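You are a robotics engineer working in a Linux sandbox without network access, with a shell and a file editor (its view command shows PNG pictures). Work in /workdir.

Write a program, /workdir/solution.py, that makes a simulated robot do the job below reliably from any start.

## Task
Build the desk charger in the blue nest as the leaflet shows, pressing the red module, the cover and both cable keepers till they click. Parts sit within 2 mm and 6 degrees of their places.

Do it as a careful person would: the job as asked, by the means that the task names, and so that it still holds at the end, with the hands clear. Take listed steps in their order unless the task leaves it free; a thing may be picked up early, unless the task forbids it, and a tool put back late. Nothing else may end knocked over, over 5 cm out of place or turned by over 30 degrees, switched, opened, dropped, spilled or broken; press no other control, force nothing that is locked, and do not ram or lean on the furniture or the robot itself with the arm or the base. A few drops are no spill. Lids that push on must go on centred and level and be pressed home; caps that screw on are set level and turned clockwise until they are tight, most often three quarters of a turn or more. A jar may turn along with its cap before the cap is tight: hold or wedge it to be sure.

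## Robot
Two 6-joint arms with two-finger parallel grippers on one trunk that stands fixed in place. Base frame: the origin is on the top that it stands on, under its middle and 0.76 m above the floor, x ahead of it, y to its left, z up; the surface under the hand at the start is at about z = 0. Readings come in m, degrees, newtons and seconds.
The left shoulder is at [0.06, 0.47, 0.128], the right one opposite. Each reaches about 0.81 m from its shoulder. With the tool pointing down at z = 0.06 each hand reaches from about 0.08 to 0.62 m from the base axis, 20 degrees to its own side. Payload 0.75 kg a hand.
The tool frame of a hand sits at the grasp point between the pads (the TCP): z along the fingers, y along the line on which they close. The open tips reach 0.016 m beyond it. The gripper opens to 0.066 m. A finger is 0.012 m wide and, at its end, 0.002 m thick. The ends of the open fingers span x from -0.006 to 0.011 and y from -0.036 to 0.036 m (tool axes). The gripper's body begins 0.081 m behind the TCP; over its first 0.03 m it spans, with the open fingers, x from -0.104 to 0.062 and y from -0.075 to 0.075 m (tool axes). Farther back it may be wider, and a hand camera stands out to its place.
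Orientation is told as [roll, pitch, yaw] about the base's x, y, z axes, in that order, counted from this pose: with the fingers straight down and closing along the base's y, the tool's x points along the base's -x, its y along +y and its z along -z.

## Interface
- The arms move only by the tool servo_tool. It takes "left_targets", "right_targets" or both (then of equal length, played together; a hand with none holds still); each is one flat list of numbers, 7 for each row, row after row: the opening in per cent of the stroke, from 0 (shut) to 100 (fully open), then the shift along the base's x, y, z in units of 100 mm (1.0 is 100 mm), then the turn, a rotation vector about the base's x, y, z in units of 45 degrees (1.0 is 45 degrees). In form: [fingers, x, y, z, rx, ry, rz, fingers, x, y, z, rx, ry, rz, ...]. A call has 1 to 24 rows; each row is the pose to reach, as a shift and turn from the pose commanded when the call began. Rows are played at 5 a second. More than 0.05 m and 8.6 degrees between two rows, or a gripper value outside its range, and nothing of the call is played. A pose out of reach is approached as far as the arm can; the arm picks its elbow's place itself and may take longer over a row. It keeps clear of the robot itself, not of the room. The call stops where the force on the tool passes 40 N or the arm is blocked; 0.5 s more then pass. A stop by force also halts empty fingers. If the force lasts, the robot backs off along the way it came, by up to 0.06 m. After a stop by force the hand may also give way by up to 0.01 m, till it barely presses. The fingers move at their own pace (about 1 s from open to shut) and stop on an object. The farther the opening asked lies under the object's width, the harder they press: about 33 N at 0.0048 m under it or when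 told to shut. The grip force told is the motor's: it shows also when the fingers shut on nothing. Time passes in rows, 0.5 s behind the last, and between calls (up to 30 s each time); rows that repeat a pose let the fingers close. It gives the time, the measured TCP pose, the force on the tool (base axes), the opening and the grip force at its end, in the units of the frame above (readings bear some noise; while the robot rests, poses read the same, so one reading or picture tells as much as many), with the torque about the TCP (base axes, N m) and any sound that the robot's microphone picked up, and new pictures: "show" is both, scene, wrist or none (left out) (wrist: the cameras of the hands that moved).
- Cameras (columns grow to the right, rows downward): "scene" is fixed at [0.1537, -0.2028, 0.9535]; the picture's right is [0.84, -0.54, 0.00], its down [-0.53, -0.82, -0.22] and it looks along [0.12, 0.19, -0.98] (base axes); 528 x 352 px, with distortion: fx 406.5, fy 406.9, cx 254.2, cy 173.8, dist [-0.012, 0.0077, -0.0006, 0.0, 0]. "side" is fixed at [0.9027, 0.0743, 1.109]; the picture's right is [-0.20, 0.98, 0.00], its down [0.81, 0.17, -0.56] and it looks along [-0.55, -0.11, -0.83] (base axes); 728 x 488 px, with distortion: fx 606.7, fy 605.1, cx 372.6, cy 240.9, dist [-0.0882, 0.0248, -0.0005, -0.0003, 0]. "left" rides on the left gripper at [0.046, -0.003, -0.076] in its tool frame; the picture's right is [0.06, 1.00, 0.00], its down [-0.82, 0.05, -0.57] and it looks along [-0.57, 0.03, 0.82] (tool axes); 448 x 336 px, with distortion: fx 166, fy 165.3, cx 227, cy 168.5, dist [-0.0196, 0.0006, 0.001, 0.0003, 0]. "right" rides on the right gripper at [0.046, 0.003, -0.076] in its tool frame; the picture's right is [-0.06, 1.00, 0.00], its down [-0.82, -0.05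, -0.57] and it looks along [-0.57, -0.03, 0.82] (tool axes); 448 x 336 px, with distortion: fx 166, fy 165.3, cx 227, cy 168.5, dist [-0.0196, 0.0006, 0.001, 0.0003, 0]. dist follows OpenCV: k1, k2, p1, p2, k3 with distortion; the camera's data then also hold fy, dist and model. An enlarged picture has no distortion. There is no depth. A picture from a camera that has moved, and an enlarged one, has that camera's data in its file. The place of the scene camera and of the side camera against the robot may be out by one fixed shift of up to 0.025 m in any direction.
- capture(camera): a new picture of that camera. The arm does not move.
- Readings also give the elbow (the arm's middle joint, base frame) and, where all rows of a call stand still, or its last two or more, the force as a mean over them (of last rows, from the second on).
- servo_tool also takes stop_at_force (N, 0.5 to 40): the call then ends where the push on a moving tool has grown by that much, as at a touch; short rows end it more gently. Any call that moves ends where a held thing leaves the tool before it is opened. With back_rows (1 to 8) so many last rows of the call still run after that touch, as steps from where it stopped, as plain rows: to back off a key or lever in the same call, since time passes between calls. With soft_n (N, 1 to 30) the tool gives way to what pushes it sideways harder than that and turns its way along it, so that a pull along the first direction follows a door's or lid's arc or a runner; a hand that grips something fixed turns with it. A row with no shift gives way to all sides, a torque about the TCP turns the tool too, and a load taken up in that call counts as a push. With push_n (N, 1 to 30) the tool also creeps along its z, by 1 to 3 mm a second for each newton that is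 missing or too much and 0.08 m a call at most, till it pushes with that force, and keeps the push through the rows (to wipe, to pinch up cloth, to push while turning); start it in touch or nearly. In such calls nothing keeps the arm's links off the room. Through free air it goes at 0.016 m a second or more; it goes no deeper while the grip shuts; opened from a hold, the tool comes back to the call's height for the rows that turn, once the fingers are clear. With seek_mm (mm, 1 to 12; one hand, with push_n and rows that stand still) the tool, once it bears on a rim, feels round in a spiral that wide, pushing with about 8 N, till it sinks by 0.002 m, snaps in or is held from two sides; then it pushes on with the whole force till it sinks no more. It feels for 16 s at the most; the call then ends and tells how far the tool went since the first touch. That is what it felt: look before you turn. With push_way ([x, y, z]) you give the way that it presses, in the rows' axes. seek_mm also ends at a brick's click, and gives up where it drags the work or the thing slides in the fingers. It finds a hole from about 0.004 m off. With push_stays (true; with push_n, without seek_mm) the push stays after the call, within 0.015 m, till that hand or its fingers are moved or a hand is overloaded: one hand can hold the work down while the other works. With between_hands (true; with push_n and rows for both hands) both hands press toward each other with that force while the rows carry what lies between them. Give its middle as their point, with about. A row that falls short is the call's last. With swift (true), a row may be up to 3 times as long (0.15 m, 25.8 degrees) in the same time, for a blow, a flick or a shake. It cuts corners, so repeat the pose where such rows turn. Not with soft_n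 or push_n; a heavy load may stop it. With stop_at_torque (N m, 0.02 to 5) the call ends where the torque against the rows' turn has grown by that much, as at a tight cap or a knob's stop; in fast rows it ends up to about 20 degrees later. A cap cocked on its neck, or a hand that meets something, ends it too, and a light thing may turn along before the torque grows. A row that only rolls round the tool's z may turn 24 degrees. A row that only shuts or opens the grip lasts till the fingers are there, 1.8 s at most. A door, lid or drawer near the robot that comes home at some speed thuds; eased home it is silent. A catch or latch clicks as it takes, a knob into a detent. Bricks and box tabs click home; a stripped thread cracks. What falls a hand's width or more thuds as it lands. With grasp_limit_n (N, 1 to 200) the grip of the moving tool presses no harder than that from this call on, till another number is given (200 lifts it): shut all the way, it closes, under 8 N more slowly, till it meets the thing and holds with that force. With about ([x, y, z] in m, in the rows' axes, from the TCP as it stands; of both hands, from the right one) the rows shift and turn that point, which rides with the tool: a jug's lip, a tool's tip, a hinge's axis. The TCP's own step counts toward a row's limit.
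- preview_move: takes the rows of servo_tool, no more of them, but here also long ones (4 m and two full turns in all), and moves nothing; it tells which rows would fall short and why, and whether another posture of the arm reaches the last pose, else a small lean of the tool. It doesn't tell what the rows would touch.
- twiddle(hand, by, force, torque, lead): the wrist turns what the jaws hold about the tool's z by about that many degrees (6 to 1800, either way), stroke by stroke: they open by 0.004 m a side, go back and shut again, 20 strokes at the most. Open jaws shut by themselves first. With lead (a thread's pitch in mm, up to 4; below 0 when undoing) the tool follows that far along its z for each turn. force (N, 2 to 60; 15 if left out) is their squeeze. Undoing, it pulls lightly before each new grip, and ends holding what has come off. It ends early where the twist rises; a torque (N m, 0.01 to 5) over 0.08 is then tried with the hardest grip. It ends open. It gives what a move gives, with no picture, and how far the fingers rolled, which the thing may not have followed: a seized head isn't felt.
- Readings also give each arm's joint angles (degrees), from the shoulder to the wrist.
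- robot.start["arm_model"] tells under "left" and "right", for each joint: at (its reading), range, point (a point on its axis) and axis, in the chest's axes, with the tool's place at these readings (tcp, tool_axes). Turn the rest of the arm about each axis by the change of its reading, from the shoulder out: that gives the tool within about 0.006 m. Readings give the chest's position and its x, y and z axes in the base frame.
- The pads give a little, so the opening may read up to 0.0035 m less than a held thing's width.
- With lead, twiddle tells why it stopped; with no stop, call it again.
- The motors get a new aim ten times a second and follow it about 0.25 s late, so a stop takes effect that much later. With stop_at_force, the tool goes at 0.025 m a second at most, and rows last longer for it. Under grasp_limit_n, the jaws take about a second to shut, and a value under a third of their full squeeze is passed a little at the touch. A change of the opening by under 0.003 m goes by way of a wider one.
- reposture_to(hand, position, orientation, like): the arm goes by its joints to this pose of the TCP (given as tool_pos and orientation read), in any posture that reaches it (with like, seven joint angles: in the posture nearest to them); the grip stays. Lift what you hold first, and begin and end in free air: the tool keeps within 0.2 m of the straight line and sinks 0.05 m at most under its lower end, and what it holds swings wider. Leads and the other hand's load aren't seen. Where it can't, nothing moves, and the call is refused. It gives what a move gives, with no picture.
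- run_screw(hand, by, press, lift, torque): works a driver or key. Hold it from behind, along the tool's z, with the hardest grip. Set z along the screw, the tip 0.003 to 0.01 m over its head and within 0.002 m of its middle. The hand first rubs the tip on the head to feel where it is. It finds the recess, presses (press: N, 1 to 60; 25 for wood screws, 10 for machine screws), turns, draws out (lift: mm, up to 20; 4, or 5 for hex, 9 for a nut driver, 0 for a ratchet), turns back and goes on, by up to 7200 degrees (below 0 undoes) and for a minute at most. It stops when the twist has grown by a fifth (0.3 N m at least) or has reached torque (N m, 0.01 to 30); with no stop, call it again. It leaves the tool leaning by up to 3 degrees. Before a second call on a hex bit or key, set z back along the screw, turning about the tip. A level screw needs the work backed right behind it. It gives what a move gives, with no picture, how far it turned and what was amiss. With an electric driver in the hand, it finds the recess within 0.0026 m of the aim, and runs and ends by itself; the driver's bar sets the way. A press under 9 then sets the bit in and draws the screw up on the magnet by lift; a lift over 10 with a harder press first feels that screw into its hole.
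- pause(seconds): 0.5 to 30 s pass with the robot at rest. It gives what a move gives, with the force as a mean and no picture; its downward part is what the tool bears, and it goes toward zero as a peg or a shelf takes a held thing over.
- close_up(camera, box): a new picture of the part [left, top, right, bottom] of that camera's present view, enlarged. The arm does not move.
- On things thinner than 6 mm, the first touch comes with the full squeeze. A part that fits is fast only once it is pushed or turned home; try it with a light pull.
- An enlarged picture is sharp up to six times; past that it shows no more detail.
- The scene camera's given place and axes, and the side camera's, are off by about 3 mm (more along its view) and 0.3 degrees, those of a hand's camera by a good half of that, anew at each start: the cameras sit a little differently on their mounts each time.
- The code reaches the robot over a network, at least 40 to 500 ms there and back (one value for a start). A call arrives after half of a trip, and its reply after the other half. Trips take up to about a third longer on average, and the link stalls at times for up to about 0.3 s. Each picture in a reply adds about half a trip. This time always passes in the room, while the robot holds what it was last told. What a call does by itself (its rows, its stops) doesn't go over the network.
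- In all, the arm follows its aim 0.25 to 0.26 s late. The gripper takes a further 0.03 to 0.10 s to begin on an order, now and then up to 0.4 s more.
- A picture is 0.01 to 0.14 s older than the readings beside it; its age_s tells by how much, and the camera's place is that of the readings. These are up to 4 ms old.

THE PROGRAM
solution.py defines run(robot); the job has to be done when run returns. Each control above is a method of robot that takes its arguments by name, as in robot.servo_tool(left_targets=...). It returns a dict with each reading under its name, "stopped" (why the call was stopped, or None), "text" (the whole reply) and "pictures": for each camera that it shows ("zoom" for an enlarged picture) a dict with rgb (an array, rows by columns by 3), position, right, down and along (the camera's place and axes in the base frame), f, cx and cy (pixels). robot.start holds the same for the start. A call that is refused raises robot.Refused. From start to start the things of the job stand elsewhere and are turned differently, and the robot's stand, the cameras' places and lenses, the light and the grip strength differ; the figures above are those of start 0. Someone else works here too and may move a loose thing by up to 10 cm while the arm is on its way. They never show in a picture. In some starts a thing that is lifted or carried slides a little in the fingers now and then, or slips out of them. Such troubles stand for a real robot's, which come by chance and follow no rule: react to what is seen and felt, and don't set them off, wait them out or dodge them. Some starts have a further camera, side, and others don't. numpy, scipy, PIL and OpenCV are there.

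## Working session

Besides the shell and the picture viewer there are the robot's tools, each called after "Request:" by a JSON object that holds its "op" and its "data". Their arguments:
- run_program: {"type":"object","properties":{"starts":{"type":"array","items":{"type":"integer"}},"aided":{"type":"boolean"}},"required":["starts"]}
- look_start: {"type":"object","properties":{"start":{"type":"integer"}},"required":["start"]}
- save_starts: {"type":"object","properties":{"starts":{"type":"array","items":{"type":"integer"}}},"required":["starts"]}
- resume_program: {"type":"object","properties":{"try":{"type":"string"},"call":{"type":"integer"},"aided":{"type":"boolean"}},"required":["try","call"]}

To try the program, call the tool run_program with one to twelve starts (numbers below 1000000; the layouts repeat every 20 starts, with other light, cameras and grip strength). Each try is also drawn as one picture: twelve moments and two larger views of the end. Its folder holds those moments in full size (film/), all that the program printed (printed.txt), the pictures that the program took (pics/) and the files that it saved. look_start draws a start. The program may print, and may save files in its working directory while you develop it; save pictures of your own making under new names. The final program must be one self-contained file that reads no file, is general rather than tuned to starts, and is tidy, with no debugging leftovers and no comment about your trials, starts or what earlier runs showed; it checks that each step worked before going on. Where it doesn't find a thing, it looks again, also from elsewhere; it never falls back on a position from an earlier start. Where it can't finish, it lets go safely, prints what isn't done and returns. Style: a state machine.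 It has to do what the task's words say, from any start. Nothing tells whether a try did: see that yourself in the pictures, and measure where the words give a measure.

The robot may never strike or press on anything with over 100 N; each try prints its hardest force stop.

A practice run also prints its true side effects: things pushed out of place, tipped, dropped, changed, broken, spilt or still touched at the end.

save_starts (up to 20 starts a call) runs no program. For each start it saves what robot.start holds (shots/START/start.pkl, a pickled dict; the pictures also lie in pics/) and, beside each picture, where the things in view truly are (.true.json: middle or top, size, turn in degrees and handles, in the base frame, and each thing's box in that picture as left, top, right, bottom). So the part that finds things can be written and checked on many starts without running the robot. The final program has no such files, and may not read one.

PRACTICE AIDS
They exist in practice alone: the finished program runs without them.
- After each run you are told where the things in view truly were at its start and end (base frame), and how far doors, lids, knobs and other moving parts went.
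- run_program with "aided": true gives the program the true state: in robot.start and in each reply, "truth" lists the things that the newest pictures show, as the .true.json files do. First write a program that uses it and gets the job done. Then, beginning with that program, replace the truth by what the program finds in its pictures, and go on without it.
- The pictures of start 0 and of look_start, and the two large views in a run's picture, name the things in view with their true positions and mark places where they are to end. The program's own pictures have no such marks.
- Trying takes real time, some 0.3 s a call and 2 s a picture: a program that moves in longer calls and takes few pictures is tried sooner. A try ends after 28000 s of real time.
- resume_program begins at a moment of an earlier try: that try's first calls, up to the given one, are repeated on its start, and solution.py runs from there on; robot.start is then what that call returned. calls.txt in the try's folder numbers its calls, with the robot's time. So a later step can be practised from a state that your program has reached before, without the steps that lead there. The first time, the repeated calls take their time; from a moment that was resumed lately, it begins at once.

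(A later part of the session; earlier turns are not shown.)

```bash
cd /workdir; cat src/j_bench.py
```

```text
# ---------------------------------------------------------------- moving and looking

def spread(mm, degrees):
    return np.array([mm] * 3 + [degrees] * 3, float)


def sliding(mm, degrees):
    """The spread of a thing that stays on its level."""
    return np.array([mm, mm, 0.05 * mm, 0.05 * degrees, 0.05 * degrees, degrees])


def raised(T, height):
    return shift(0, 0, height) @ T


ANY, CLUTTER_TOP = 1e3, 45
WORK_AREA = box((70, 590), (-420, 400), (0,), None).points


class Bench:
    """The robot, and the things on the table as far as they are known."""

    def __init__(self, robot):
        self.robot, self.belief = Link(robot), Belief()
        self.arms = [Arm(self.robot, side) for side in ('left', 'right')]
        for arm in self.arms:
            self.belief.admit(arm, arm.SPREAD)
            self.belief.admit(arm.camera, spread(1.6, 0.2))
        pictures = robot.start['pictures']
        self.overheads = [Camera(name, pictures[name], camera_pose(pictures[name])) for name in ('scene', 'side') if name in pictures]
        for camera in self.overheads:
            self.belief.admit(camera, spread(15, 0.3))
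        self.tray, self.nest = Thing(TRAY, np.eye(4)), Thing(NEST, np.eye(4))
        self.parts, self.missing = [], [Thing(step.kind, np.eye(4)) for step in STEPS]
        self.fitted, self.riders, self.refuted = {}, {}, []
        self.unexplained, self.clutter = None, np.zeros(Room.SHAPE, np.float32)

    def room(self, without=None):
        return Room(self.tray, [t for t in [self.nest] + self.parts if t is not without and not t.holder], self.clutter)

    def work(self):
        """The nest and what is fitted in it."""
        return [self.nest, *self.fitted.values()]

    def loose(self):
        return [part for part in self.parts if part not in self.work() and not part.holder]

    def built_on(self, name):
        """The names of the parts that are fitted to this one, or to those."""
        names = [name]
        for step in STEPS:
            if step.base in names and step.name in self.fitted:
                names.append(step.name)
        return names[1:]

    def mark_loose(self, name):
        """Counts a part as loose again. What is built on it rides along till it is back in place."""
        part = self.fitted.pop(name)
        for other in self.built_on(name):
            rider = self.riders[other] = self.fitted.pop(other)
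            rider.holder, rider.local = part, inv(part.pose) @ rider.pose
            self.belief.admit(rider, spread(0, 0))
        return part

    def mark_fitted(self, step, part):
        """Counts a part as fitted, and with it those that rode on it."""
        self.fitted[step.name] = part
        for name, rider in list(self.riders.items()):
            if rider.holder is part:
                rider.holder, rider.local = None, rider.pose
                self.belief.admit(rider, spread(30, 10))
                self.belief.assume(rider, part, rider.pose, spread(0.4, 0.7))
                self.fitted[name] = self.riders.pop(name)

    def go(self, goal):
        """Takes the working arm's tool to a pose in free air."""
        self.travel(self.arm, self.arm.aim(goal))

    def travel(self, arm, joints):
        if arm.adrift:
            arm.anchor()
        load = [apply(t.local, t.kind.model.point[::7]) for t in self.parts if t.holder is arm]
        arm.follow(route(arm, joints, self.room(), *load))

    def park(self, arm):
        if abs(arm.joints[0]) < 140:
            self.travel(arm, arm.folded(150))

    def use(self, arm):
        """Makes this the working arm; the other one gets out of the way."""
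        for other in self.arms:
            if other is not arm:
                self.park(other)
        self.arm = arm
        if not arm.calibrated:
            self.calibrate()

    def nearest_arm(self, point):
        """The arm to look at a point with; the working one if it is near enough."""
        return min(self.arms, key=lambda arm: np.linalg.norm((point - arm.shoulder)[:2]) - 70 * (arm is self.arm))

    def picture(self, point, field):
        arm = self.arm
        picture = arm.camera.close_up(self.robot, point, field)
        arm.note(camera_pose(picture) @ inv(arm.mount))
        self.belief.age(arm)
        return View(picture, arm.camera.pose, arm.camera)

    def view_of(self, point, distance, field, earlier=()):
        """Goes where the hand's camera sees the point, from another side than in the earlier views, and looks."""
        rays = [unit(point - view.camera[:3, 3]) for view in earlier]
        room = self.room()
        for farther in (0, 30, 70):
            tool = vantage(self.arm, point, distance + farther, room, rays)
            if tool is not None:
                self.arm.opening = Arm.STROKE
                self.go(tool)
                return self.picture(point, field)
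        raise Trouble('there is no place to look from')

    def shade(self, view, thing):
        """Tells the view where its camera is, and what may stand before the thing."""
        view.refresh()
        eye, middle, arm = view.camera[:3, 3], thing.middle, view.source.holder
        view.blockers = [(f.kind.model, f.pose) for f in arm.fingers()] if arm and thing.kind not in FINGERS.values() else []
        for other in [self.tray, self.nest] + self.parts:
            share = np.clip((other.middle - eye) @ (middle - eye) / ((middle - eye) @ (middle - eye)), 0, 1)
            distance = np.linalg.norm(eye + share * (middle - eye) - other.middle)
            if other is not thing and distance < (other.kind.model.size + thing.kind.model.size) / 2:
                view.blockers.append((other.kind.model, other.pose))

    def track(self, view, thing, slack=None, need=0.4, along=()):
        """Corrects the belief by a view of a thing, and tells if it was seen.

        It may have moved by about the slack, and then the things in along have moved with it.
        """
        belief, camera, model = self.belief, view.source, thing.kind.model
        need *= thing.kind.contrast
        self.shade(view, thing)

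        def sighted(*slack):
            T, support, info = belief.sight(view, camera, thing, *slack)
            return support, T, tempered(info, model, T, view.camera[:3, 3])

        def merit(support, T, info):
            return support - 0.06 - 0.01 * belief.surprise(thing, camera, T, info, slack) ** 2

        found = sighted()
        if slack is not None:
            wider = sighted(slack)
            if merit(*wider) > found[0]:
                found = wider
        support, T, info = found
        if support < need:
            return False
        if belief.surprise(thing, camera, T, info) > 4.5:
            if slack is None:
                return False
            firm = 4 * np.linalg.inv(belief.doubt(thing, camera, spread(0.05, 0.05)))
            unmoved = fit(model, thing.pose, [view], (1.6, 1.0), (thing.pose, firm))[1]
            if unmoved > merit(*found):
                return unmoved >= need
            belief.loosen(list(dict.fromkeys([thing, *along])), slack)
        belief.relate(thing, camera, T, info)
        return True

    def showing(self, view, thing):
        """The length of the thing's edges that the view shows."""
        self.shade(view, thing)
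        contour = Contour(view, thing.kind.model, thing.pose)
        if len(contour.index) <= 5:
            return 0.0
        contour.lay(thing.pose)
        return contour.length

    def track_work(self, view):
        """Corrects the belief about the nest and the large parts in it, and tells if they were seen."""
        lengths = {thing: self.showing(view, thing) for thing in self.work() if thing.kind.model.size > 60}
        seen = False
        for thing in sorted(lengths, key=lengths.get, reverse=True):
            if lengths[thing] > 90 and not (thing.kind is BOARD and 'top cover' in self.fitted):
                slack = sliding(2, 1.5) if not seen and lengths[thing] > 0.6 * max(lengths.values()) else None
                seen |= (seen or slack is not None) and self.track(view, thing, slack, along=self.work())
        return seen

    def adopt(self, thing, views, sightings):
        """Starts the belief about a thing afresh from its sightings in the latest views."""
        model = thing.kind.model
        thing.local = sightings[-1].T
        self.belief.admit(thing, spread(30, 10))
        for view, seen in zip(views, sightings):
            T, _, info = fit(model, seen.T, [view], (1.0,), (seen.T, np.diag(1 / spread(1, 2) ** 2)))
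            info = tempered(info + np.diag(1 / spread(5, 5) ** 2), model, T, view.camera[:3, 3])
            if view is not views[-1]:
                info = np.linalg.solve(np.eye(6) + info @ np.diag(spread(1.2, 0.5) ** 2), info)
            self.belief.relate(thing, view.source, view.source.pose @ inv(views[-1].camera) @ T, info)
        self.ground(thing)

    def ground(self, thing, tolerance=(3.0, 9.0)):
        """Takes in that a thing lies flat on the table, if it seems to."""
        kind, T = thing.kind, thing.pose
        up = max((twin[:3, :3] @ axis for twin in kind.twins for axis in kind.rests), key=lambda axis: T[2, :3] @ axis)
        if kind is GUIDE and abs(up[2]) < 0.5:
            up = unit(T[2, :3] * (1, 1, 0))
        flat = kind.resting(aligning(T[:3, :3] @ up, Z) @ T[:3, :3], thing.middle, 0)
        miss = gap(flat, T)
        if abs(miss[2]) < tolerance[0] and np.linalg.norm(miss[3:]) < tolerance[1]:
            tilt = 0.03 if kind in (NEST, TRAY) else 2.0 if kind is GUIDE and up[2] > 0.5 else 0.7
            self.belief.assume(thing, WORLD, flat, (ANY, ANY, 0.15, tilt, tilt, ANY))

    def balance(self, view):
        """Learns a camera's colour cast from the grey tray, and returns the view without it."""
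        self.shade(view, self.tray)
        top = apply(self.tray.pose, TRAY.model.skin[TRAY.model.skin_normal[:, 2] > 0.9][::20])
        pixels = view.project(top[view.free(top)])[0]
        if len(pixels) < 50:
            return view
        grey = np.median(view.sample(view.rgb, pixels[None])[0], axis=0)
        change = np.clip((0.985, 1, 1.015) * grey[1:2] / grey, 0.9, 1.1).astype(np.float32)
        view.source.gain = view.source.gain * change
        return View(dict(view.picture, rgb=view.picture['rgb'] * change), view.camera, view.source)

    def calibrate(self):
        """Learns the working arm's errors from views of the nest, the tray and its own fingers."""
        arm, tray, views = self.arm, self.tray, []
        self.find_nest()
        for finger in arm.fingers():
            views = views or [self.picture(apply(arm.pose, (0, 0, -4)), 76)]
            self.track(views[0], finger, need=0.3)
        for _ in range(3):
            views.append(self.view_of(self.nest.middle, 175, 175, views[1:]))
            if not self.track(views[-1], self.nest, need=0.35):
                self.find_nest()
        view = self.view_of(tray.middle, 270, 400)
        self.shade(view, tray)
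        T, support, info = self.belief.sight(view, arm.camera, tray, sliding(4, 1))
        if support > 0.5:
            self.belief.relate(tray, arm.camera, T, tempered(info, TRAY.model, T, view.camera[:3, 3]))
        self.balance(view)
        arm.calibrated = True

    def find_nest(self, view=None, reach=125):
        """Finds the nest, by default with the hand's camera, and with it what is fitted in it."""
        nest, belief = self.nest, self.belief
        view = view or self.view_of(nest.middle, 250, 330)
        self.shade(view, nest)
        others = [blocker for blocker in view.blockers if blocker[0] not in [part.kind.model for part in self.work()]]

        def judged(T):
            view.blockers = others + [(part.kind.model, T @ inv(nest.pose) @ part.pose) for part in self.fitted.values()]
            T, _, info = fit(NEST.model, T, [view], (4, 2.5, 1.6, 1.0), (T, np.diag(1 / spread(5, 2) ** 2)))
            return Sighting(view, NEST.model, T), info

        view.blockers = others
        firmness = (0, 0, 1, 99, 99, 0) if view.source in self.overheads else (0,) * 6
        poses = [s.T for s in recognise(view, NEST, nest.middle, reach, None, firmness)[:3]] + [nest.pose]
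        best, info = max((judged(twin_near(NEST, T, nest.pose)) for T in poses), key=lambda rival: rival[0].score)
        if best.support < 0.4 or best.colour < 0.6:
            raise Trouble('the nest is not where it was')
        info = tempered(info, NEST.model, best.T, view.camera[:3, 3])
        if not self.arm.calibrated or belief.surprise(nest, view.source, best.T, info) > 4.5:
            moved = best.T @ inv(nest.pose)
            for thing in self.work():
                thing.local = moved @ thing.local
            belief.loosen(self.work(), spread(30, 10))
            self.shake_work()
        belief.relate(nest, view.source, best.T, info)
        self.ground(nest, (40, 15))

    def shake_work(self):
        """Allows that the fitted parts have moved within their play."""
        for first in range(1, min(len(self.work()), 3)):
            self.belief.loosen(self.work()[first:], sliding(0.3, 0.3))

    def locate(self, part, place, reach, trust):
        """Looks at a place from two sides or more, and tells whether the part lies there.

        trust: how much it counts that the part is believed to be turned as it is.
        """
        kind, model = part.kind, part.kind.model
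        room, views, rivals = self.room(without=part), [], []
        for count in range(1, 5):
            part.local = shift(*(place - part.middle)) @ part.local
            views.append(self.view_of(place, 125 + 0.45 * model.size, 1.1 * model.size + 2 * reach, views))
            self.shade(views[-1], part)
            fresh = [seen.T for seen in recognise(views[-1], kind, place, reach, room)]
            rivals = weighed(views, kind, fresh[:3] + [rival[-1].T for _, rival in rivals] + fresh[3:], part.pose, trust)
            merit, best = rivals[0] if rivals else (0, [])
            need = max([0.42] + [0.72 * seen.support for seen in best])
            good = [(view, seen) for view, seen in zip(views, best)
                    if seen.support > need and seen.colour > 0.55 and not room.buries(model, seen.T)]
            if not good or good[-1][0] is not views[-1]:
                if count - len(good) > 1:
                    return False
                continue
            place, reach = apply(best[-1].T, model.middle), 7
            if count == 4 or len(good) > 1 and (len(rivals) < 2 or merit - rivals[1][0] > 0.15):
                self.adopt(part, *zip(*good))
                return True
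        return False

    def find_fixtures(self, view):
        """Finds the tray and the nest in a top view."""
        for fixture in (self.tray, self.nest):
            kind = fixture.kind
            view.refresh()
            rivals = [recognise(view.crop(place, kind.model.size + 110), kind, place, 25, None, (0, 0, 0, 99, 99, 0))[0]
                      for place in likely_places(view, kind, 2)]
            best = max(rivals, key=lambda rival: rival.score, default=None)
            if best is None or best.support < 0.35:
                raise Trouble('the tray or the nest is not in sight')
            fixture.local = best.T
            self.belief.admit(fixture, spread(30, 10))
            self.belief.assume(fixture, view.source, best.T, (1.5, 1.5, 4, 0.3, 0.3, 0.3))
            self.ground(fixture, (60, 15))

    def overview(self, number):
        """A top view: first from each fixed camera, then from a hand over each part of the table; at last None."""
        if number < len(self.overheads):
            for arm in self.arms:
                self.park(arm)
            view = self.overheads[number].panorama(self.robot, WORK_AREA, 1.5)
            self.track(view, self.tray, need=0.3)
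            return self.balance(view)
        for x, y in list(itertools.product((480, 350, 220), (-180, 0, 180)))[number - len(self.overheads):]:
            place = np.array([x, self.tray.middle[1] + y, 0])
            self.use(self.nearest_arm(place))
            view = self.view_of(place, 270, 280)
            return top_view([view.picture], view.source, place + box(120, 130, (0,), None).points, 1.5)
        return None

    def lose(self, part):
        self.parts.remove(part)
        self.missing.append(part)

    def refute(self, part):
        """Takes in that the part is not where it seemed to be."""
        self.refuted.append((part.kind, part.middle))
        self.lose(part)

    def judge(self, view, part):
        """How well a view bears out that a part lies near where it is believed to be."""
        self.shade(view, part)
        near = view.crop(part.middle, part.kind.model.size + 30)
        return Sighting(near, part.kind.model, self.belief.sight(near, view.source, part, sliding(1, 2))[0])

    def scan(self, view):
        """Checks the loose parts that a top view shows, and looks in it for the missing ones."""
        view.refresh()
        for part in self.loose():
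            seen = self.judge(view, part)
            if seen.share > 0.7 and (seen.support < 0.3 or seen.colour < 0.4):
                self.lose(part)
        spots = view.on_level(np.moveaxis(np.indices(view.shape[::-1])[::-1], 0, -1), 0)
        strange = foreign(view, self.tray) & (self.room().fence(spots) > 0)
        for thing in [self.nest] + self.parts:
            strange &= ~silhouette(view, apply(thing.pose, thing.kind.model.hull), 3)
        for large in (True, False, False):
            kinds = dict.fromkeys(part.kind for part in self.missing if (part.kind.model.size > 60) == large)
            offers = [offer for kind in kinds for offer in self.offers(view, kind, strange)]
            for _, kind, T in sorted(offers, key=lambda offer: -offer[0]):
                part = next((part for part in self.missing if part.kind is kind), None)
                hull = apply(T, kind.model.hull)
                if part and not any(self.overlap(other, apply(T, kind.model.middle), kind) for other in self.parts):
                    self.enter(part, T, view.source)
                    strange &= ~silhouette(view, hull, 3)
        if view.source in self.overheads:
            self.unexplained = view, strange
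        self.map_clutter()

    def map_clutter(self):
        """Works out how high unknown things may stand, from the patches that nothing explains in the last top view."""
        view, strange = self.unexplained
        view.refresh()
        for part in self.loose():
            strange &= ~silhouette(view, apply(part.pose, part.kind.model.hull), 3)
        patches = cv2.morphologyEx(strange.astype(np.uint8), cv2.MORPH_OPEN, np.ones((7, 7)))
        labels = cv2.connectedComponents(patches)[1]
        bulky = np.isin(labels, labels[cv2.erode(patches, np.ones((15, 15))) > 0]).astype(np.uint8)
        cells = np.float32([(0, 0), (500, 0), (0, 500)])
        self.clutter = np.zeros(Room.SHAPE, np.float32)
        for height in range(3, CLUTTER_TOP + 1, 3):
            pixels = view.project(np.c_[cells[:, ::-1] + Room.CORNER + 0.5, [height] * 3])[0]
            warp = cv2.getAffineTransform(np.float32(pixels), cells)
            self.clutter[cv2.warpAffine(bulky, warp, Room.SHAPE[::-1]) > 0] = height

    @staticmethod
    def overlap(thing, middle, kind):
        model, local = thing.kind.model, apply(inv(thing.pose), middle)
        return np.linalg.norm(local - np.clip(local, model.low, model.high)) < 0.16 * kind.model.size

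    def enter(self, part, T, camera):
        part.local = T
        self.belief.admit(part, spread(30, 10))
        self.belief.assume(part, camera, T, spread(1.5, 4))
        self.missing.remove(part)
        self.parts.append(part)

    def offers(self, view, kind, strange):
        """Scores, with kind and pose, for where a missing part may be among the strange pixels of a top view."""
        size, room, offers = kind.model.size, self.room(), []
        for place in likely_places(view, kind, 7, strange if size < 60 else None):
            self.shade(view, Thing(kind, shift(*(place - kind.model.middle))))
            doubts = sum(other is kind and np.linalg.norm((spot - place)[:2]) < 20 for other, spot in self.refuted)
            for seen in recognise(view.crop(place, size + 40), kind, place, 10, room, (0, 0, 1, 0.2, 0.2, 0))[:2]:
                inner, near, far = (silhouette(view, apply(seen.T, kind.model.hull), margin) for margin in (-1, 2, 8))
                if seen.support > 0.3 and seen.colour > 0.5:
                    alone = strange[inner].mean() - 1.5 * strange[far & ~near].mean()
                    offers.append((seen.score + 0.4 * alone - 0.25 * doubts, kind, seen.T))
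            if len(distinct(kind, [T for score, _, T in offers if score > 0.65], 2)) >= sum(part.kind is kind for part in self.missing):
                break
        return offers
```

```bash
cd /workdir; cat src/h_plan.py src/e_find.py
```

```text
# ---------------------------------------------------------------- room to move

def rim(x, y, z, spacing):
    """Points round a level rectangle."""
    xs, ys = (np.linspace(a, b, int(abs(b - a) / spacing) + 2) for a, b in (x, y))
    return [(u, v, z) for u in xs for v in ys if u in x or v in y]


@functools.lru_cache(maxsize=None)
def finger_points(opening):
    """Points on both fingers' ends, in the tool frame."""
    points = []
    for back in (0, 2.5, 5, 8, 12, 17, 23, 30):
        x, y = (-2.2 - 0.367 * back, 7.9 + 0.192 * back), (0.1 * back, 1.7 + 0.442 * back)
        points += rim(x, y, 16 - back, 4 + 0.25 * back)
    points = np.array(points) + (0, opening / 2, 0)
    return np.vstack([points, points * (1, -1, 1)]).astype(np.float32)


@functools.lru_cache(maxsize=None)
def body_points(opening):
    """Points on the fingers' roots, the gripper, its camera and the wrist."""
    half = opening / 2
    points = rim((-18, 16), (-half - 20, half + 20), -24, 14) + rim((-26, 22), (-half - 26, half + 26), -42, 14)
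    points += rim((-34, 33), (-half - 28, half + 28), -62, 16) + rim((-22, 27), (-75, 75), -76, 16)
    points += rim((32, 62), (-24, 24), -68, 14) + rim((32, 64), (-24, 24), -92, 14)
    points += rim((-104, -30), (-25, 25), -91, 16) + rim((-116, 40), (-25, 25), -112, 24) + rim((-116, 40), (-35, 35), -148, 24)
    return np.array(points + rim((-40, 40), (-40, 40), -220, 40), np.float32)


class Room:
    """How high the known things stand over each square millimetre of the table, and how high the clutter may."""

    CORNER, SHAPE = np.array([-150, -600]), (850, 1200)
    LEVELS = (0, TRAY_TOP, NEST_FLOOR + 7, NEST_FLOOR + 20, NEST_FLOOR + 36)

    def __init__(self, tray, things, clutter):
        self.heights = np.zeros(self.SHAPE, np.float32)
        self.fill(apply(tray.pose, tray.kind.model.hull), TRAY_TOP)
        self.clutter = clutter.copy()
        for thing in things:
            self.draw(thing)
            if thing.kind is GUIDE and tilt_of(thing.pose) < 20:  # it falls over at a touch, so the fingers keep off it
                cv2.circle(self.clutter, self.cells(thing.middle)[::-1].tolist(), 7, float(thing.middle[2] + 10), -1)
        self.far, self.side = apply(tray.pose, tray.kind.model.hull)[:, 0].max(), tray.middle[1]
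        self.grown = {}

    def lower(self, depth):
        self.heights -= depth
        self.grown.clear()

    @classmethod
    def cells(cls, points):
        return np.clip((points[..., :2] - cls.CORNER).astype(np.int32), 0, np.array(cls.SHAPE, np.int32) - 1)

    def fill(self, points, height):
        cv2.fillConvexPoly(self.heights, cv2.convexHull(self.cells(points)[:, ::-1].copy()), height)

    def draw(self, thing):
        points = apply(thing.pose, np.vstack([thing.kind.model.skin, thing.kind.model.point]))
        cells = self.cells(points)
        low, high = cells.min(0), cells.max(0) + 1
        patch = np.zeros(high - low + 8, np.float32)
        np.maximum.at(patch, tuple((cells - low + 4).T), points[:, 2].astype(np.float32))
        gaps = np.ones((1 + 2 * round(thing.kind.spacing * 1.4),) * 2)
        area = self.heights[low[0]:high[0], low[1]:high[1]]
        np.maximum(area, cv2.morphologyEx(patch, cv2.MORPH_CLOSE, gaps)[4:-4, 4:-4], out=area)

    def height(self, points, margin=0, wary=False):
        """The greatest height within the margin of each point; if wary, with the clutter."""
        if (margin, wary) not in self.grown:
            heights = np.where(self.clutter > 0, np.maximum(self.heights, self.clutter), self.heights) if wary else self.heights
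            self.grown[margin, wary] = cv2.dilate(heights, cv2.getStructuringElement(cv2.MORPH_ELLIPSE, (2 * margin + 1,) * 2))
        cells = self.cells(points)
        return self.grown[margin, wary][cells[..., 0], cells[..., 1]]

    def floors(self, place, reach):
        """The levels on which a thing near the place may lie."""
        around = place[:2] + np.vstack([circle(0, 0, share * reach, 8) for share in (1, 0.6, 0.3)])
        return sorted({min(self.LEVELS, key=lambda level: abs(level - height)) for height in self.height(around)})

    def buries(self, model, T):
        """Whether a thing in this pose would be sunk into what is there."""
        points = apply(T, model.skin[::3])
        return np.mean(points[:, 2] < self.height(points) - 5) > 0.12

    def bears(self, model, T):
        """Whether a thing could be at rest in this pose: neither buried nor hovering."""
        points = apply(T, model.skin[::3])
        over = points[:, 2] - self.height(points)
        lowest = points[:, 2] < points[:, 2].min() + 7
        return over.min() < 6 and np.mean(over[lowest] < 11) > 0.3 and not self.buries(model, T)

    def fence(self, points):
        """How far points are from the pole, from the leaflet behind the tray and from the feeder to its right."""
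        x, y, z = np.moveaxis(points, -1, 0)
        return np.minimum.reduce([np.hypot(x, y) - 58, self.far + 54 + 0.48 * z - x, np.maximum(y - self.side + 415, 340 - x)])

    def clearance(self, world, margin, wary=False):
        """For each row of points, how far its lowest is over what stands there."""
        return (world[..., 2] - self.height(world, margin, wary)).min(-1)

    def cost(self, tools, openings):
        """The cost of having the gripper at each of these poses, with each of the openings in turn."""
        body = placed(tools, body_points(max(openings)))
        known, wary = self.clearance(body, 5), self.clearance(body, 5, True)
        cost = np.where((known > 4) & (self.fence(body).min(1) > 0), np.clip(1 - wary / 15, 0, 1) + 6 * (wary < 2), np.inf)
        for opening in openings:
            fit_so_far = np.flatnonzero(np.isfinite(cost))
            fingers = placed(tools[fit_so_far], finger_points(opening))
            tight, wary, roomy = self.clearance(fingers, 1), self.clearance(fingers, 1, True), self.clearance(fingers, 3, True)
            extra = 0.3 * np.clip(1 - tight / 3, 0, 1) + 0.4 * (roomy < 0) + np.clip(-wary, 0, 3) * 3
            cost[fit_so_far] += np.where((tight > 0.2) & (self.fence(fingers).min(1) > -5), extra / len(openings), np.inf)
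        return cost


def placed(poses, points):
    """The points as they lie for each pose."""
    poses = poses.astype(np.float32)
    return points @ np.swapaxes(poses[:, :3, :3], 1, 2) + poses[:, None, :3, 3]


def route(arm, goal, room, load=()):
    """Joint readings that lead to the goal's, well over all that is in the way; load holds points on what is carried."""
    opening = round(max(arm.width, arm.opening))
    points = np.vstack([finger_points(opening)[::3], body_points(opening), np.reshape(load, (-1, 3))]).astype(np.float32)
    between = [arm.folded(70)] if (abs(arm.joints[0]) > 110) != (abs(goal[0]) > 110) else []
    options = []
    for rises in sorted(itertools.product((0, 2, 4, 7, 10, 14, 20), repeat=2), key=sum):
        first, last = (q - (0, rise, 0, 0, 0, 0) for q, rise in zip((arm.joints, goal), rises))
        corners = [first, *between, last]
        fine = np.vstack([np.linspace(a, b, int(np.abs(b - a).max() / 1.5) + 2) for a, b in zip(corners, corners[1:])])
        world = placed(arm.true_pose(fine), points)
        fence = room.fence(world).min(1)
        spare = min((world[..., 2] - room.height(world, 10, True)).min() - 16, fence.min() - min(fence[0] - 2, fence[-1] - 2, 10))
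        options.append((spare, [first] * 3 * bool(rises[0]) + between + [last] * 3 * bool(rises[1]) + [goal]))
        if spare >= 0:
            break
    return max(options, key=lambda option: option[0])[1]


# ---------------------------------------------------------------- choosing grasps

class Grasps:
    """The ways to hold one kind of thing: the tool's poses in its frame, the widths and the costs."""

    def __init__(self, kind):
        pad = np.array([(x, 0, z) for x in np.linspace(-1.7, 7.4, 10) for z in np.linspace(7.5, 15.5, 9)])
        at_tip = pad[:, 2] > 13
        poses, widths, areas, costs = [], [], [], []
        for axis, (low, high, patches, *risk) in kind.faces.items():
            closing, others = np.eye(3)[axis], np.delete(np.arange(3), axis)
            anchors = np.array(kind.anchors, float)
            anchors[:, axis] = (low + high) / 2
            for side, swing in itertools.product(SIDES, range(0, 360, 15)):
                approach = rot(closing * swing) @ np.eye(3)[others[1]]
                R = np.c_[np.cross(side * closing, approach), side * closing, approach]
                for anchor, along, across in itertools.product(np.unique(anchors, axis=0), np.arange(-6, 6.1, 1.5), (-3, 0, 3)):
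                    T = pose(R, anchor + R @ ((across, 0, along) - TIP))
                    u, v = apply(T, pad)[:, others].T
                    on = np.any([(u > u0) & (u < u1) & (v > v0) & (v < v1) for u0, u1, v0, v1 in patches], axis=0)
                    if on[at_tip].sum() >= 5:
                        poses.append(T), widths.append(high - low)
                        costs.append(0.05 * (abs(across) + 6 - along + max(np.linalg.norm(anchor - anchors[0]) - 3, 0)) + sum(risk))
                        areas.append(on.sum() + on[at_tip].sum())
        area = np.array(areas) / max(areas)
        keep = area > 0.3
        self.poses, self.widths = np.array(poses)[keep], np.array(widths)[keep]
        self.costs = (4 * (1 - area) ** 2 + costs)[keep]
        self.kind = kind

    def opening(self, width, spare):
        return round(min(width + spare, Arm.STROKE))

    def costs_at(self, arm, T, room, spare, seated=False):
        """For each grasp, the cost of using it on the thing at T, and the tool's pose for that.

        spare: how much wider than the thing the fingers are to open there.
        """
        costs, tools = np.full(len(self.poses), np.inf), np.zeros_like(self.poses)
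        for twin in self.kind.twins:
            options = T @ twin @ self.poses
            lean = np.degrees(np.arccos(np.clip(-options[:, 2, 2], -1, 1)))
            slant = np.degrees(np.arccos(options[:, 2, :3] @ unit(arm.mount[:3, 3] - TIP)))
            cost = np.where(lean < 62, (lean / 45) ** 2 * (0.5 + 3 * seated) + seated * (np.maximum(slant - 35, 0) / 35) ** 2, np.inf)
            upright = np.flatnonzero(np.isfinite(cost))
            cost[upright] += np.maximum(arm.strain(options[upright]), arm.strain(shift(0, 0, 25) @ options[upright]))
            for width in np.unique(self.widths):
                open_to = np.flatnonzero((cost < costs) & (self.widths == width))
                if len(open_to):
                    cost[open_to] += room.cost(options[open_to], (round(width), self.opening(width, spare)))
            better = cost < costs
            costs[better], tools[better] = cost[better], options[better]
        return costs, tools


@functools.lru_cache(maxsize=None)
def grasps_of(kind):
    return Grasps(kind)


PICK_SPARE, SEAT_SPARE = 9, 5
Plan = collections.namedtuple('Plan', 'cost arm grip width spare goal final')


def free_spots(room, kind, near):
    """Places on the bare table where a part may be put down on the way."""
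    grid = np.stack(np.mgrid[150:330:10, -260:261:10], -1).reshape(-1, 2)
    taken = ((room.heights > room.heights.min() + 1) | (room.clutter > 0)).astype(np.uint8)
    cells = room.cells(grid)
    space = cv2.distanceTransform(1 - taken, cv2.DIST_L2, 5)[cells[:, 0], cells[:, 1]] - kind.model.size / 2
    spots = []
    for wish in near:
        merit = np.minimum(space, 55) - 0.15 * np.linalg.norm(grid - wish[:2], axis=1) - 200 * (space < 8)
        if all(np.linalg.norm(grid[merit.argmax()] - spot) > 40 for spot in spots):
            spots.append(grid[merit.argmax()])
    return spots


def plan_transfer(arms, kind, start, seats, room, spare=PICK_SPARE, penalties=lambda arm, tools: 0):
    """The cheapest next move of a part towards one of its seats, or None.

    penalties(arm, tools) adds what earlier attempts have taught about taking it from the start.
    """
    grasps = grasps_of(kind)
    picks, onward = {}, {}
    for arm in arms:
        costs, tools = grasps.costs_at(arm, start, room, spare)
        picks[arm] = costs + grasps.costs + penalties(arm, tools), tools
        onward[arm] = [(*grasps.costs_at(arm, seat, room, min(spare, SEAT_SPARE), seated=True), True) for seat in seats]

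    def cheapest():
        options = []
        for arm, (pick, tools) in picks.items():
            for costs, goals, final in onward[arm]:
                k = (pick + costs).argmin()
                options.append(Plan(pick[k] + costs[k], arm, inv(start) @ tools[k], grasps.widths[k], spare,
                                    goals[k] @ inv(tools[k]) @ start, final))
        return min(options, key=lambda plan: plan.cost)

    if cheapest().cost > 2.5:
        wishes = [start[:3, 3], seats[0][:3, 3], np.array([240, 0])]
        stops = [kind.resting(R, spot, 0) for spot in free_spots(room, kind, wishes) for R in lying_ways(kind, 30, kind.stands)]
        tables = {arm: [grasps.costs_at(arm, T, room, PICK_SPARE) for T in stops] for arm in arms}
        handling = {arm: np.array([costs for costs, _ in tables[arm]]) for arm in arms}
        rest = {arm: np.min([costs for costs, _, _ in onward[arm]], axis=0) for arm in arms}
        for _ in range(3):
            from_stop = 1.5 + np.min([(handling[arm] + grasps.costs + rest[arm]).min(1) for arm in arms], axis=0)
            rest = {arm: np.minimum(rest[arm], (handling[arm] + from_stop[:, None]).min(0)) for arm in arms}
        for arm in arms:
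            onward[arm] += [(costs + later, goals, False) for (costs, goals), later in zip(tables[arm], from_stop)]
    plan = cheapest()
    return plan if np.isfinite(plan.cost) else None


def vantage(arm, point, distance, room, earlier=(), opening=Arm.STROKE):
    """A tool pose whose camera sees the point from that far, if possible from another side than the earlier rays."""
    heading = np.degrees(np.arctan2(*(point - arm.shoulder)[1::-1]))
    R = np.array([rot(Z * heading) @ rot(Y * -lean) @ rot(Z * roll) @ rot(Y * tip) @ DOWN
                  for lean in (0, 12, 24, 36, 48) for roll in range(-160, 161, 20) for tip in (-12, 0, 12)])
    sight = unit(np.array([-0.3, 0.0, 1.0]))
    tools = pose(R, point - R @ (arm.mount[:3, 3] + distance * sight))
    rays = R @ sight
    slant = np.degrees(np.arccos(-rays[:, 2]))
    cost = arm.strain(tools) + ((slant - (26 if distance < 200 else 10)) / 20) ** 2 + np.abs(arm.aim(tools) - arm.joints)[:, 3:].max(1) / 250
    for ray in earlier:
        cost += 3 * np.clip(1 - np.degrees(np.arccos(np.clip(rays @ ray, -1, 1))) / 42, 0, 1)
    lines = point - rays[:, None] * np.arange(22.0, 80, 4)[:, None]
    cost += 2 * (room.clearance(lines, 4, True) < 4)
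    hand = placed(tools, np.vstack([finger_points(round(opening))[::3], body_points(round(opening))]))
    cost[(room.clearance(hand, 8, True) < 12) | (room.fence(hand).min(1) < 7)] = np.inf
    return tools[cost.argmin()] if np.isfinite(cost.min()) else None


# ---------------------------------------------------------------- recognising things

# For each colour: its hue and how far that may be off, and its ranges of saturation and value.
# In a model, a second word after the colour marks a detail that counts on its own.
SHADES = {
    'black': (0, 180, 0.0, 0.3, 0.0, 0.36), 'grey': (0, 180, 0.0, 0.2, 0.14, 0.68), 'metal': (0, 180, 0.0, 0.24, 0.12, 1.0),
    'steel': (0, 180, 0.0, 0.24, 0.33, 1.0), 'white': (0, 180, 0.0, 0.24, 0.4, 1.0),
    'blue': (219, 12, 0.3, 1.0, 0.15, 1.0), 'navy': (223, 12, 0.28, 1.0, 0.15, 0.85), 'red': (0, 10, 0.35, 1.0, 0.15, 1.0),
    'orange': (24, 8, 0.5, 1.0, 0.2, 1.0), 'gold': (42, 14, 0.25, 1.0, 0.3, 1.0), 'yellow': (53, 10, 0.38, 1.0, 0.2, 1.0),
    'green': (134, 18, 0.2, 1.0, 0.1, 0.9), 'mint': (124, 16, 0.27, 0.6, 0.3, 1.0),
    'brass': (88, 51, 0.25, 1.0, 0.1, 1.0), 'gleam': (45, 40, 0.03, 0.3, 0.7, 1.0), 'glare': (0, 180, 0.0, 0.27, 0.8, 1.0),
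}
# How some colours look where they mirror the lamps, and how much that counts.
SHEENS = {'black': ('grey', 0.7), 'gold': ('gleam', 1.0), 'brass': ('glare', 1.0)}


def likeness(rgb, colour, lenience=1.0):
    """How well each pixel, in an array of rows, suits the colour: 0 to 1."""
    colour = colour.split()[0]
    hue, off, s0, s1, v0, v1 = SHADES[colour]
    h, s, v = np.moveaxis(cv2.cvtColor(rgb / np.float32(255), cv2.COLOR_RGB2HSV), -1, 0)
    miss = np.maximum.reduce([(np.abs((h - hue + 180) % 360 - 180) - off) / 10, (s0 - s) / 0.1,
                              (s - s1) / 0.1 * np.minimum(v / 0.25 / lenience, 1) ** 2, (v0 - v) / 0.1,
                              (np.minimum(v, 1) - v1) / 0.1])
    sheen, credit = SHEENS.get(colour, (None, 0))
    return np.clip(1 - miss / lenience, credit and credit * likeness(rgb, sheen, lenience), 1)


def colour_match(view, model, T):
    """The share of the visible surface that has the right colour, and a bonus for each colour seen."""
    eye = apply(inv(T), view.camera[:3, 3])
    index = model.faces_seen(eye)
    index = index[view.free(apply(T, model.skin[index]))]
    if len(index) < 5:
        return 0.0, 0.0
    rgb = view.sample(view.rgb, view.project(apply(T, model.skin[index]))[0][None])
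    weight = (model.skin_normal[index] * unit(eye - model.skin[index])).sum(1)
    total, bonus = 0.0, 0.0
    for k, colour in enumerate(model.colours):
        mine = model.skin_colour[index] == k
        if mine.any():
            match = likeness(rgb[:, mine], colour)[0] @ weight[mine]
            total += match
            bonus += (match / weight[mine].sum() - 0.5) * min(1.0, weight[mine].sum() / 4) * (4 if 'pad' in colour else 1)
    return total / weight.sum(), bonus


class Sighting:
    """A pose of a thing, and how well one picture bears it out."""

    def __init__(self, view, model, T):
        self.T, self.support, self.colour, self.score = T, 0.0, 0.0, -9.0
        contour = Contour(view, model, T, 700)
        self.share = contour.share
        if len(contour.index) > 5:
            contour.lay(T)
            contour.search(4)
            found, lengths = contour.support(), contour.weight * contour.length / contour.weight.sum()
            self.support = found @ lengths / contour.length
            self.colour, bonus = colour_match(view, model, T)
            for k, colour in enumerate(model.colours):
                detail = lengths * (contour.colours == k).any(1) * (' ' in colour)
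                bonus += 2.5 * (found - 0.4) @ detail / max(detail.sum(), 14)
            self.score = (self.support - 0.3) * np.sqrt(contour.length / (5 * model.size)) + 0.5 * (self.colour - 1) + 0.1 * bonus


def lying_ways(kind, step, rests=None):
    """The distinct rotations in which the thing may rest on a level surface."""
    ways = []
    for up in kind.rests if rests is None else rests:
        period = 360 / len(kind.twins) if abs(up[2]) > 0.5 else 360
        ways += [rot(Z * yaw) @ aligning(up, Z) for yaw in np.arange(0, period, step)]
    return ways


def twin_near(kind, T, near):
    """Of the poses in which the thing looks the same as in T, the one nearest to another."""
    return min((T @ twin for twin in kind.twins), key=lambda U: angle(U @ inv(near)))


def distinct(kind, poses, most):
    kept = []
    for T in poses:
        middle = apply(T, kind.model.middle)
        if all(np.linalg.norm(middle - apply(U, kind.model.middle)) > 0.25 * kind.model.size
               or angle(twin_near(kind, T, U) @ inv(U)) > 17 for U in kept):
            kept.append(T)
        if len(kept) == most:
            break
    return kept


def recognise(view, kind, place, reach, room=None, firmness=(0,) * 6):
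    """The likeliest poses of a thing whose middle is within reach of a place, best first.

    room: what the thing may lie or lean on; without it, it is flat on the table.
    firmness: for each axis, how much the fit keeps to the resting pose that it starts from.
    """
    model, floors = kind.model, room.floors(place, reach + 0.3 * kind.model.size) if room else [0]
    scale = view.f / view.project(np.array([place[0], place[1], max(floors)]))[1]
    matcher = Matcher(view, 80 / (scale * model.size))
    widths = [w for w in (14, 9, 6, 4, 2.5, 1.6) if w < 0.04 * scale * model.size] + [1.0]

    def matched(poses, span, most):
        ranked = sorted((matcher.best(model, T, span * scale) for T in poses), key=lambda found: -found[0])
        return distinct(kind, (T for _, T in ranked if not room or room.bears(model, T)), most)

    def fitted(poses):
        hold, doubt = np.diag(np.add([0.02, 0.02, 0.05, 0.02, 0.02, 0.01], firmness)), np.diag(np.square([1, 1, 1.3, 1.2, 1.2, 3]))
        for rank, T in enumerate(poses):
            fits = [fit(model, T, [view], widths, (T, hold), 300)]
            if rank < 4 and not any(firmness):
                fits.append(fit(model, anneal(model, T, view, doubt, rank), [view], widths[-3:], (T, hold), 300))
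            yield Sighting(view, model, max(fits, key=lambda found: found[1])[0])

    level = [kind.resting(R, place, floor) for R in lying_ways(kind, 10) for floor in floors]
    found = list(fitted(matched(level, reach, 8)))
    if len(floors) > 1 and max([0] + [s.support for s in found]) < 0.68:
        ranked = sorted((matcher.best(model, T, reach * scale) for T in level[::len(floors)]), key=lambda found: -found[0])
        leaning = [kind.resting(rot(rot(Z * way) @ X * lean) @ T[:3, :3], apply(T, model.middle), min(floors))
                   for T in distinct(kind, [T for _, T in ranked], 4) for way in range(0, 360, 45) for lean in (17, 34)]
        found += fitted(matched(leaning, 0.25 * model.size, 5))
    found.sort(key=lambda s: -s.score)
    kept = distinct(kind, [s.T for s in found], 5)
    return [s for s in found if any(s.T is T for T in kept)]


def weighed(views, kind, poses, expected, trust):
    """Rival accounts of how a thing lies, best first; each is a sighting in each view, near one of the poses.

    The trust is added to the merit of an account in which the thing is turned as expected.
    """
    model = kind.model

    def sighted(view, T, mm):
        middle, doubt = apply(T, model.middle), np.diag([mm ** 2] * 3 + [3.0 ** 2] * 3)
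        for ray in (unit(middle - other.camera[:3, 3]) for other in (view, views[-1])):
            doubt[:3, :3] += 2 * mm ** 2 * np.outer(ray, ray)
        doubt = lever(T[:3, 3] - middle) @ doubt @ lever(T[:3, 3] - middle).T
        starts = [T] + [anneal(model, T, view, doubt, seed) for seed in range(2)]
        fits = [fit(model, start, [view], (2.5, 1.6, 1.0), (T, np.linalg.inv(doubt)), 300) for start in starts]
        return Sighting(view, model, max(fits, key=lambda found: found[1])[0])

    def merit(rival):
        return sum(seen.score for seen in rival) + trust * (angle(twin_near(kind, rival[-1].T, expected) @ inv(expected)) < 35)

    rivals = [[sighted(view, T, 1.8) for view in views] for T in distinct(kind, poses, 5)]
    for best in sorted(rivals, key=merit)[-1:]:
        rivals += [[sighted(view, seen.T @ flip, 0.7) for view, seen in zip(views, best)] for flip in kind.flips]
    rivals.sort(key=merit, reverse=True)
    kept = distinct(kind, [rival[-1].T for rival in rivals], 3)
    return [(merit(rival), rival) for rival in rivals if any(rival[-1].T is T for T in kept)]


def silhouette(view, points, margin):
    """The pixels within the margin, in mm, of the hull of some points."""
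    mask = cv2.fillConvexPoly(np.zeros(view.shape[::-1], np.uint8), cv2.convexHull(view.project(points)[0].astype(np.int32)), 1)
    size = np.ones((2 * round(abs(margin) * view.f / view.camera[2, 3]) + 1,) * 2)
    return (cv2.dilate if margin > 0 else cv2.erode)(mask, size) > 0


def foreign(view, tray):
    """The pixels of a top view that show neither the bare mat nor the bare tray."""
    red, green, blue = np.moveaxis(view.rgb, -1, 0)
    mat = (green > 1.04 * red + 1) & (green > 0.97 * blue) & (green > 1.03 * (red + blue) / 2 + 1)
    edges = np.sqrt((view.dx ** 2 + view.dy ** 2).sum(2)) > 5 + 0.04 * green
    hull = apply(tray.pose, TRAY.model.hull)
    top, whole = silhouette(view, hull[hull[:, 2] > TRAY_TOP / 2], -2), silhouette(view, hull, 2)
    found = np.where(whole, edges & top, edges | ~mat).astype(np.uint8)
    return cv2.morphologyEx(found, cv2.MORPH_CLOSE, cv2.getStructuringElement(cv2.MORPH_ELLIPSE, (11, 11))) > 0


def likely_places(view, kind, most, strange=None):
    """The places in a top view where the thing's edges and colours match best.

    strange: the pixels that nothing explains so far; a small thing has to be an island of them.
    """
    model, scale = kind.model, view.f / view.camera[2, 3]
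    matcher = Matcher(view, 6.6 / np.sqrt(model.size) / scale)
    shape = np.round(view.shape * matcher.zoom).astype(int)
    width = 0.13 * model.size * scale * matcher.zoom

    def blurred(image, widths=1):
        return cv2.GaussianBlur(cv2.resize(image.astype(np.float32), tuple(shape), interpolation=cv2.INTER_AREA), (0, 0), widths * width)

    shares = np.bincount(model.skin_colour, minlength=len(model.colours)) / len(model.skin)
    weight = sum(np.minimum(blurred(likeness(view.rgb, colour, 1.5), 1 if share > 0.9 else 1.6), 0.6 * share)
                 for colour, share in zip(model.colours, shares)) ** 2 / 0.36
    if strange is not None:
        weight *= np.minimum(blurred(strange) / 0.6, 1) * np.clip(1.3 - 1.8 * blurred(strange, 5), 0, 1)
    edges, cell = np.zeros_like(weight), int(0.21 * view.f * matcher.zoom)
    for u, v in itertools.product(range(0, shape[0], cell), range(0, shape[1], cell)):
        area = edges[v:v + cell, u:u + cell]
        if weight[v:v + cell, u:u + cell].max() > 0.25 * weight.max():
            place = view.on_level((np.array([u, v]) + cell / 2) / matcher.zoom, 10)
            for R in lying_ways(kind, 100 / np.sqrt(model.size)):
                T = kind.resting(R, place, 0 if kind in (NEST, TRAY) else TRAY_TOP / 2)
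                middle = view.project(apply(T, model.middle))[0]
                first = np.array([u, v]) - np.round((middle + 0.5) * matcher.zoom - 0.5).astype(int)
                np.maximum(area, matcher.scores(model, T, first, area.shape[::-1]), out=area)
    merit, places = edges * weight, []
    while len(places) < most and merit.max() > 0.03:
        pixel = np.unravel_index(merit.argmax(), merit.shape)[::-1]
        places.append(view.on_level((np.array(pixel) + 0.5) / matcher.zoom - 0.5, 0.5 * (TRAY_TOP + model.middle[2])))
        cv2.circle(merit, tuple(map(int, pixel)), int(4 * width), 0, -1)
    return places
```

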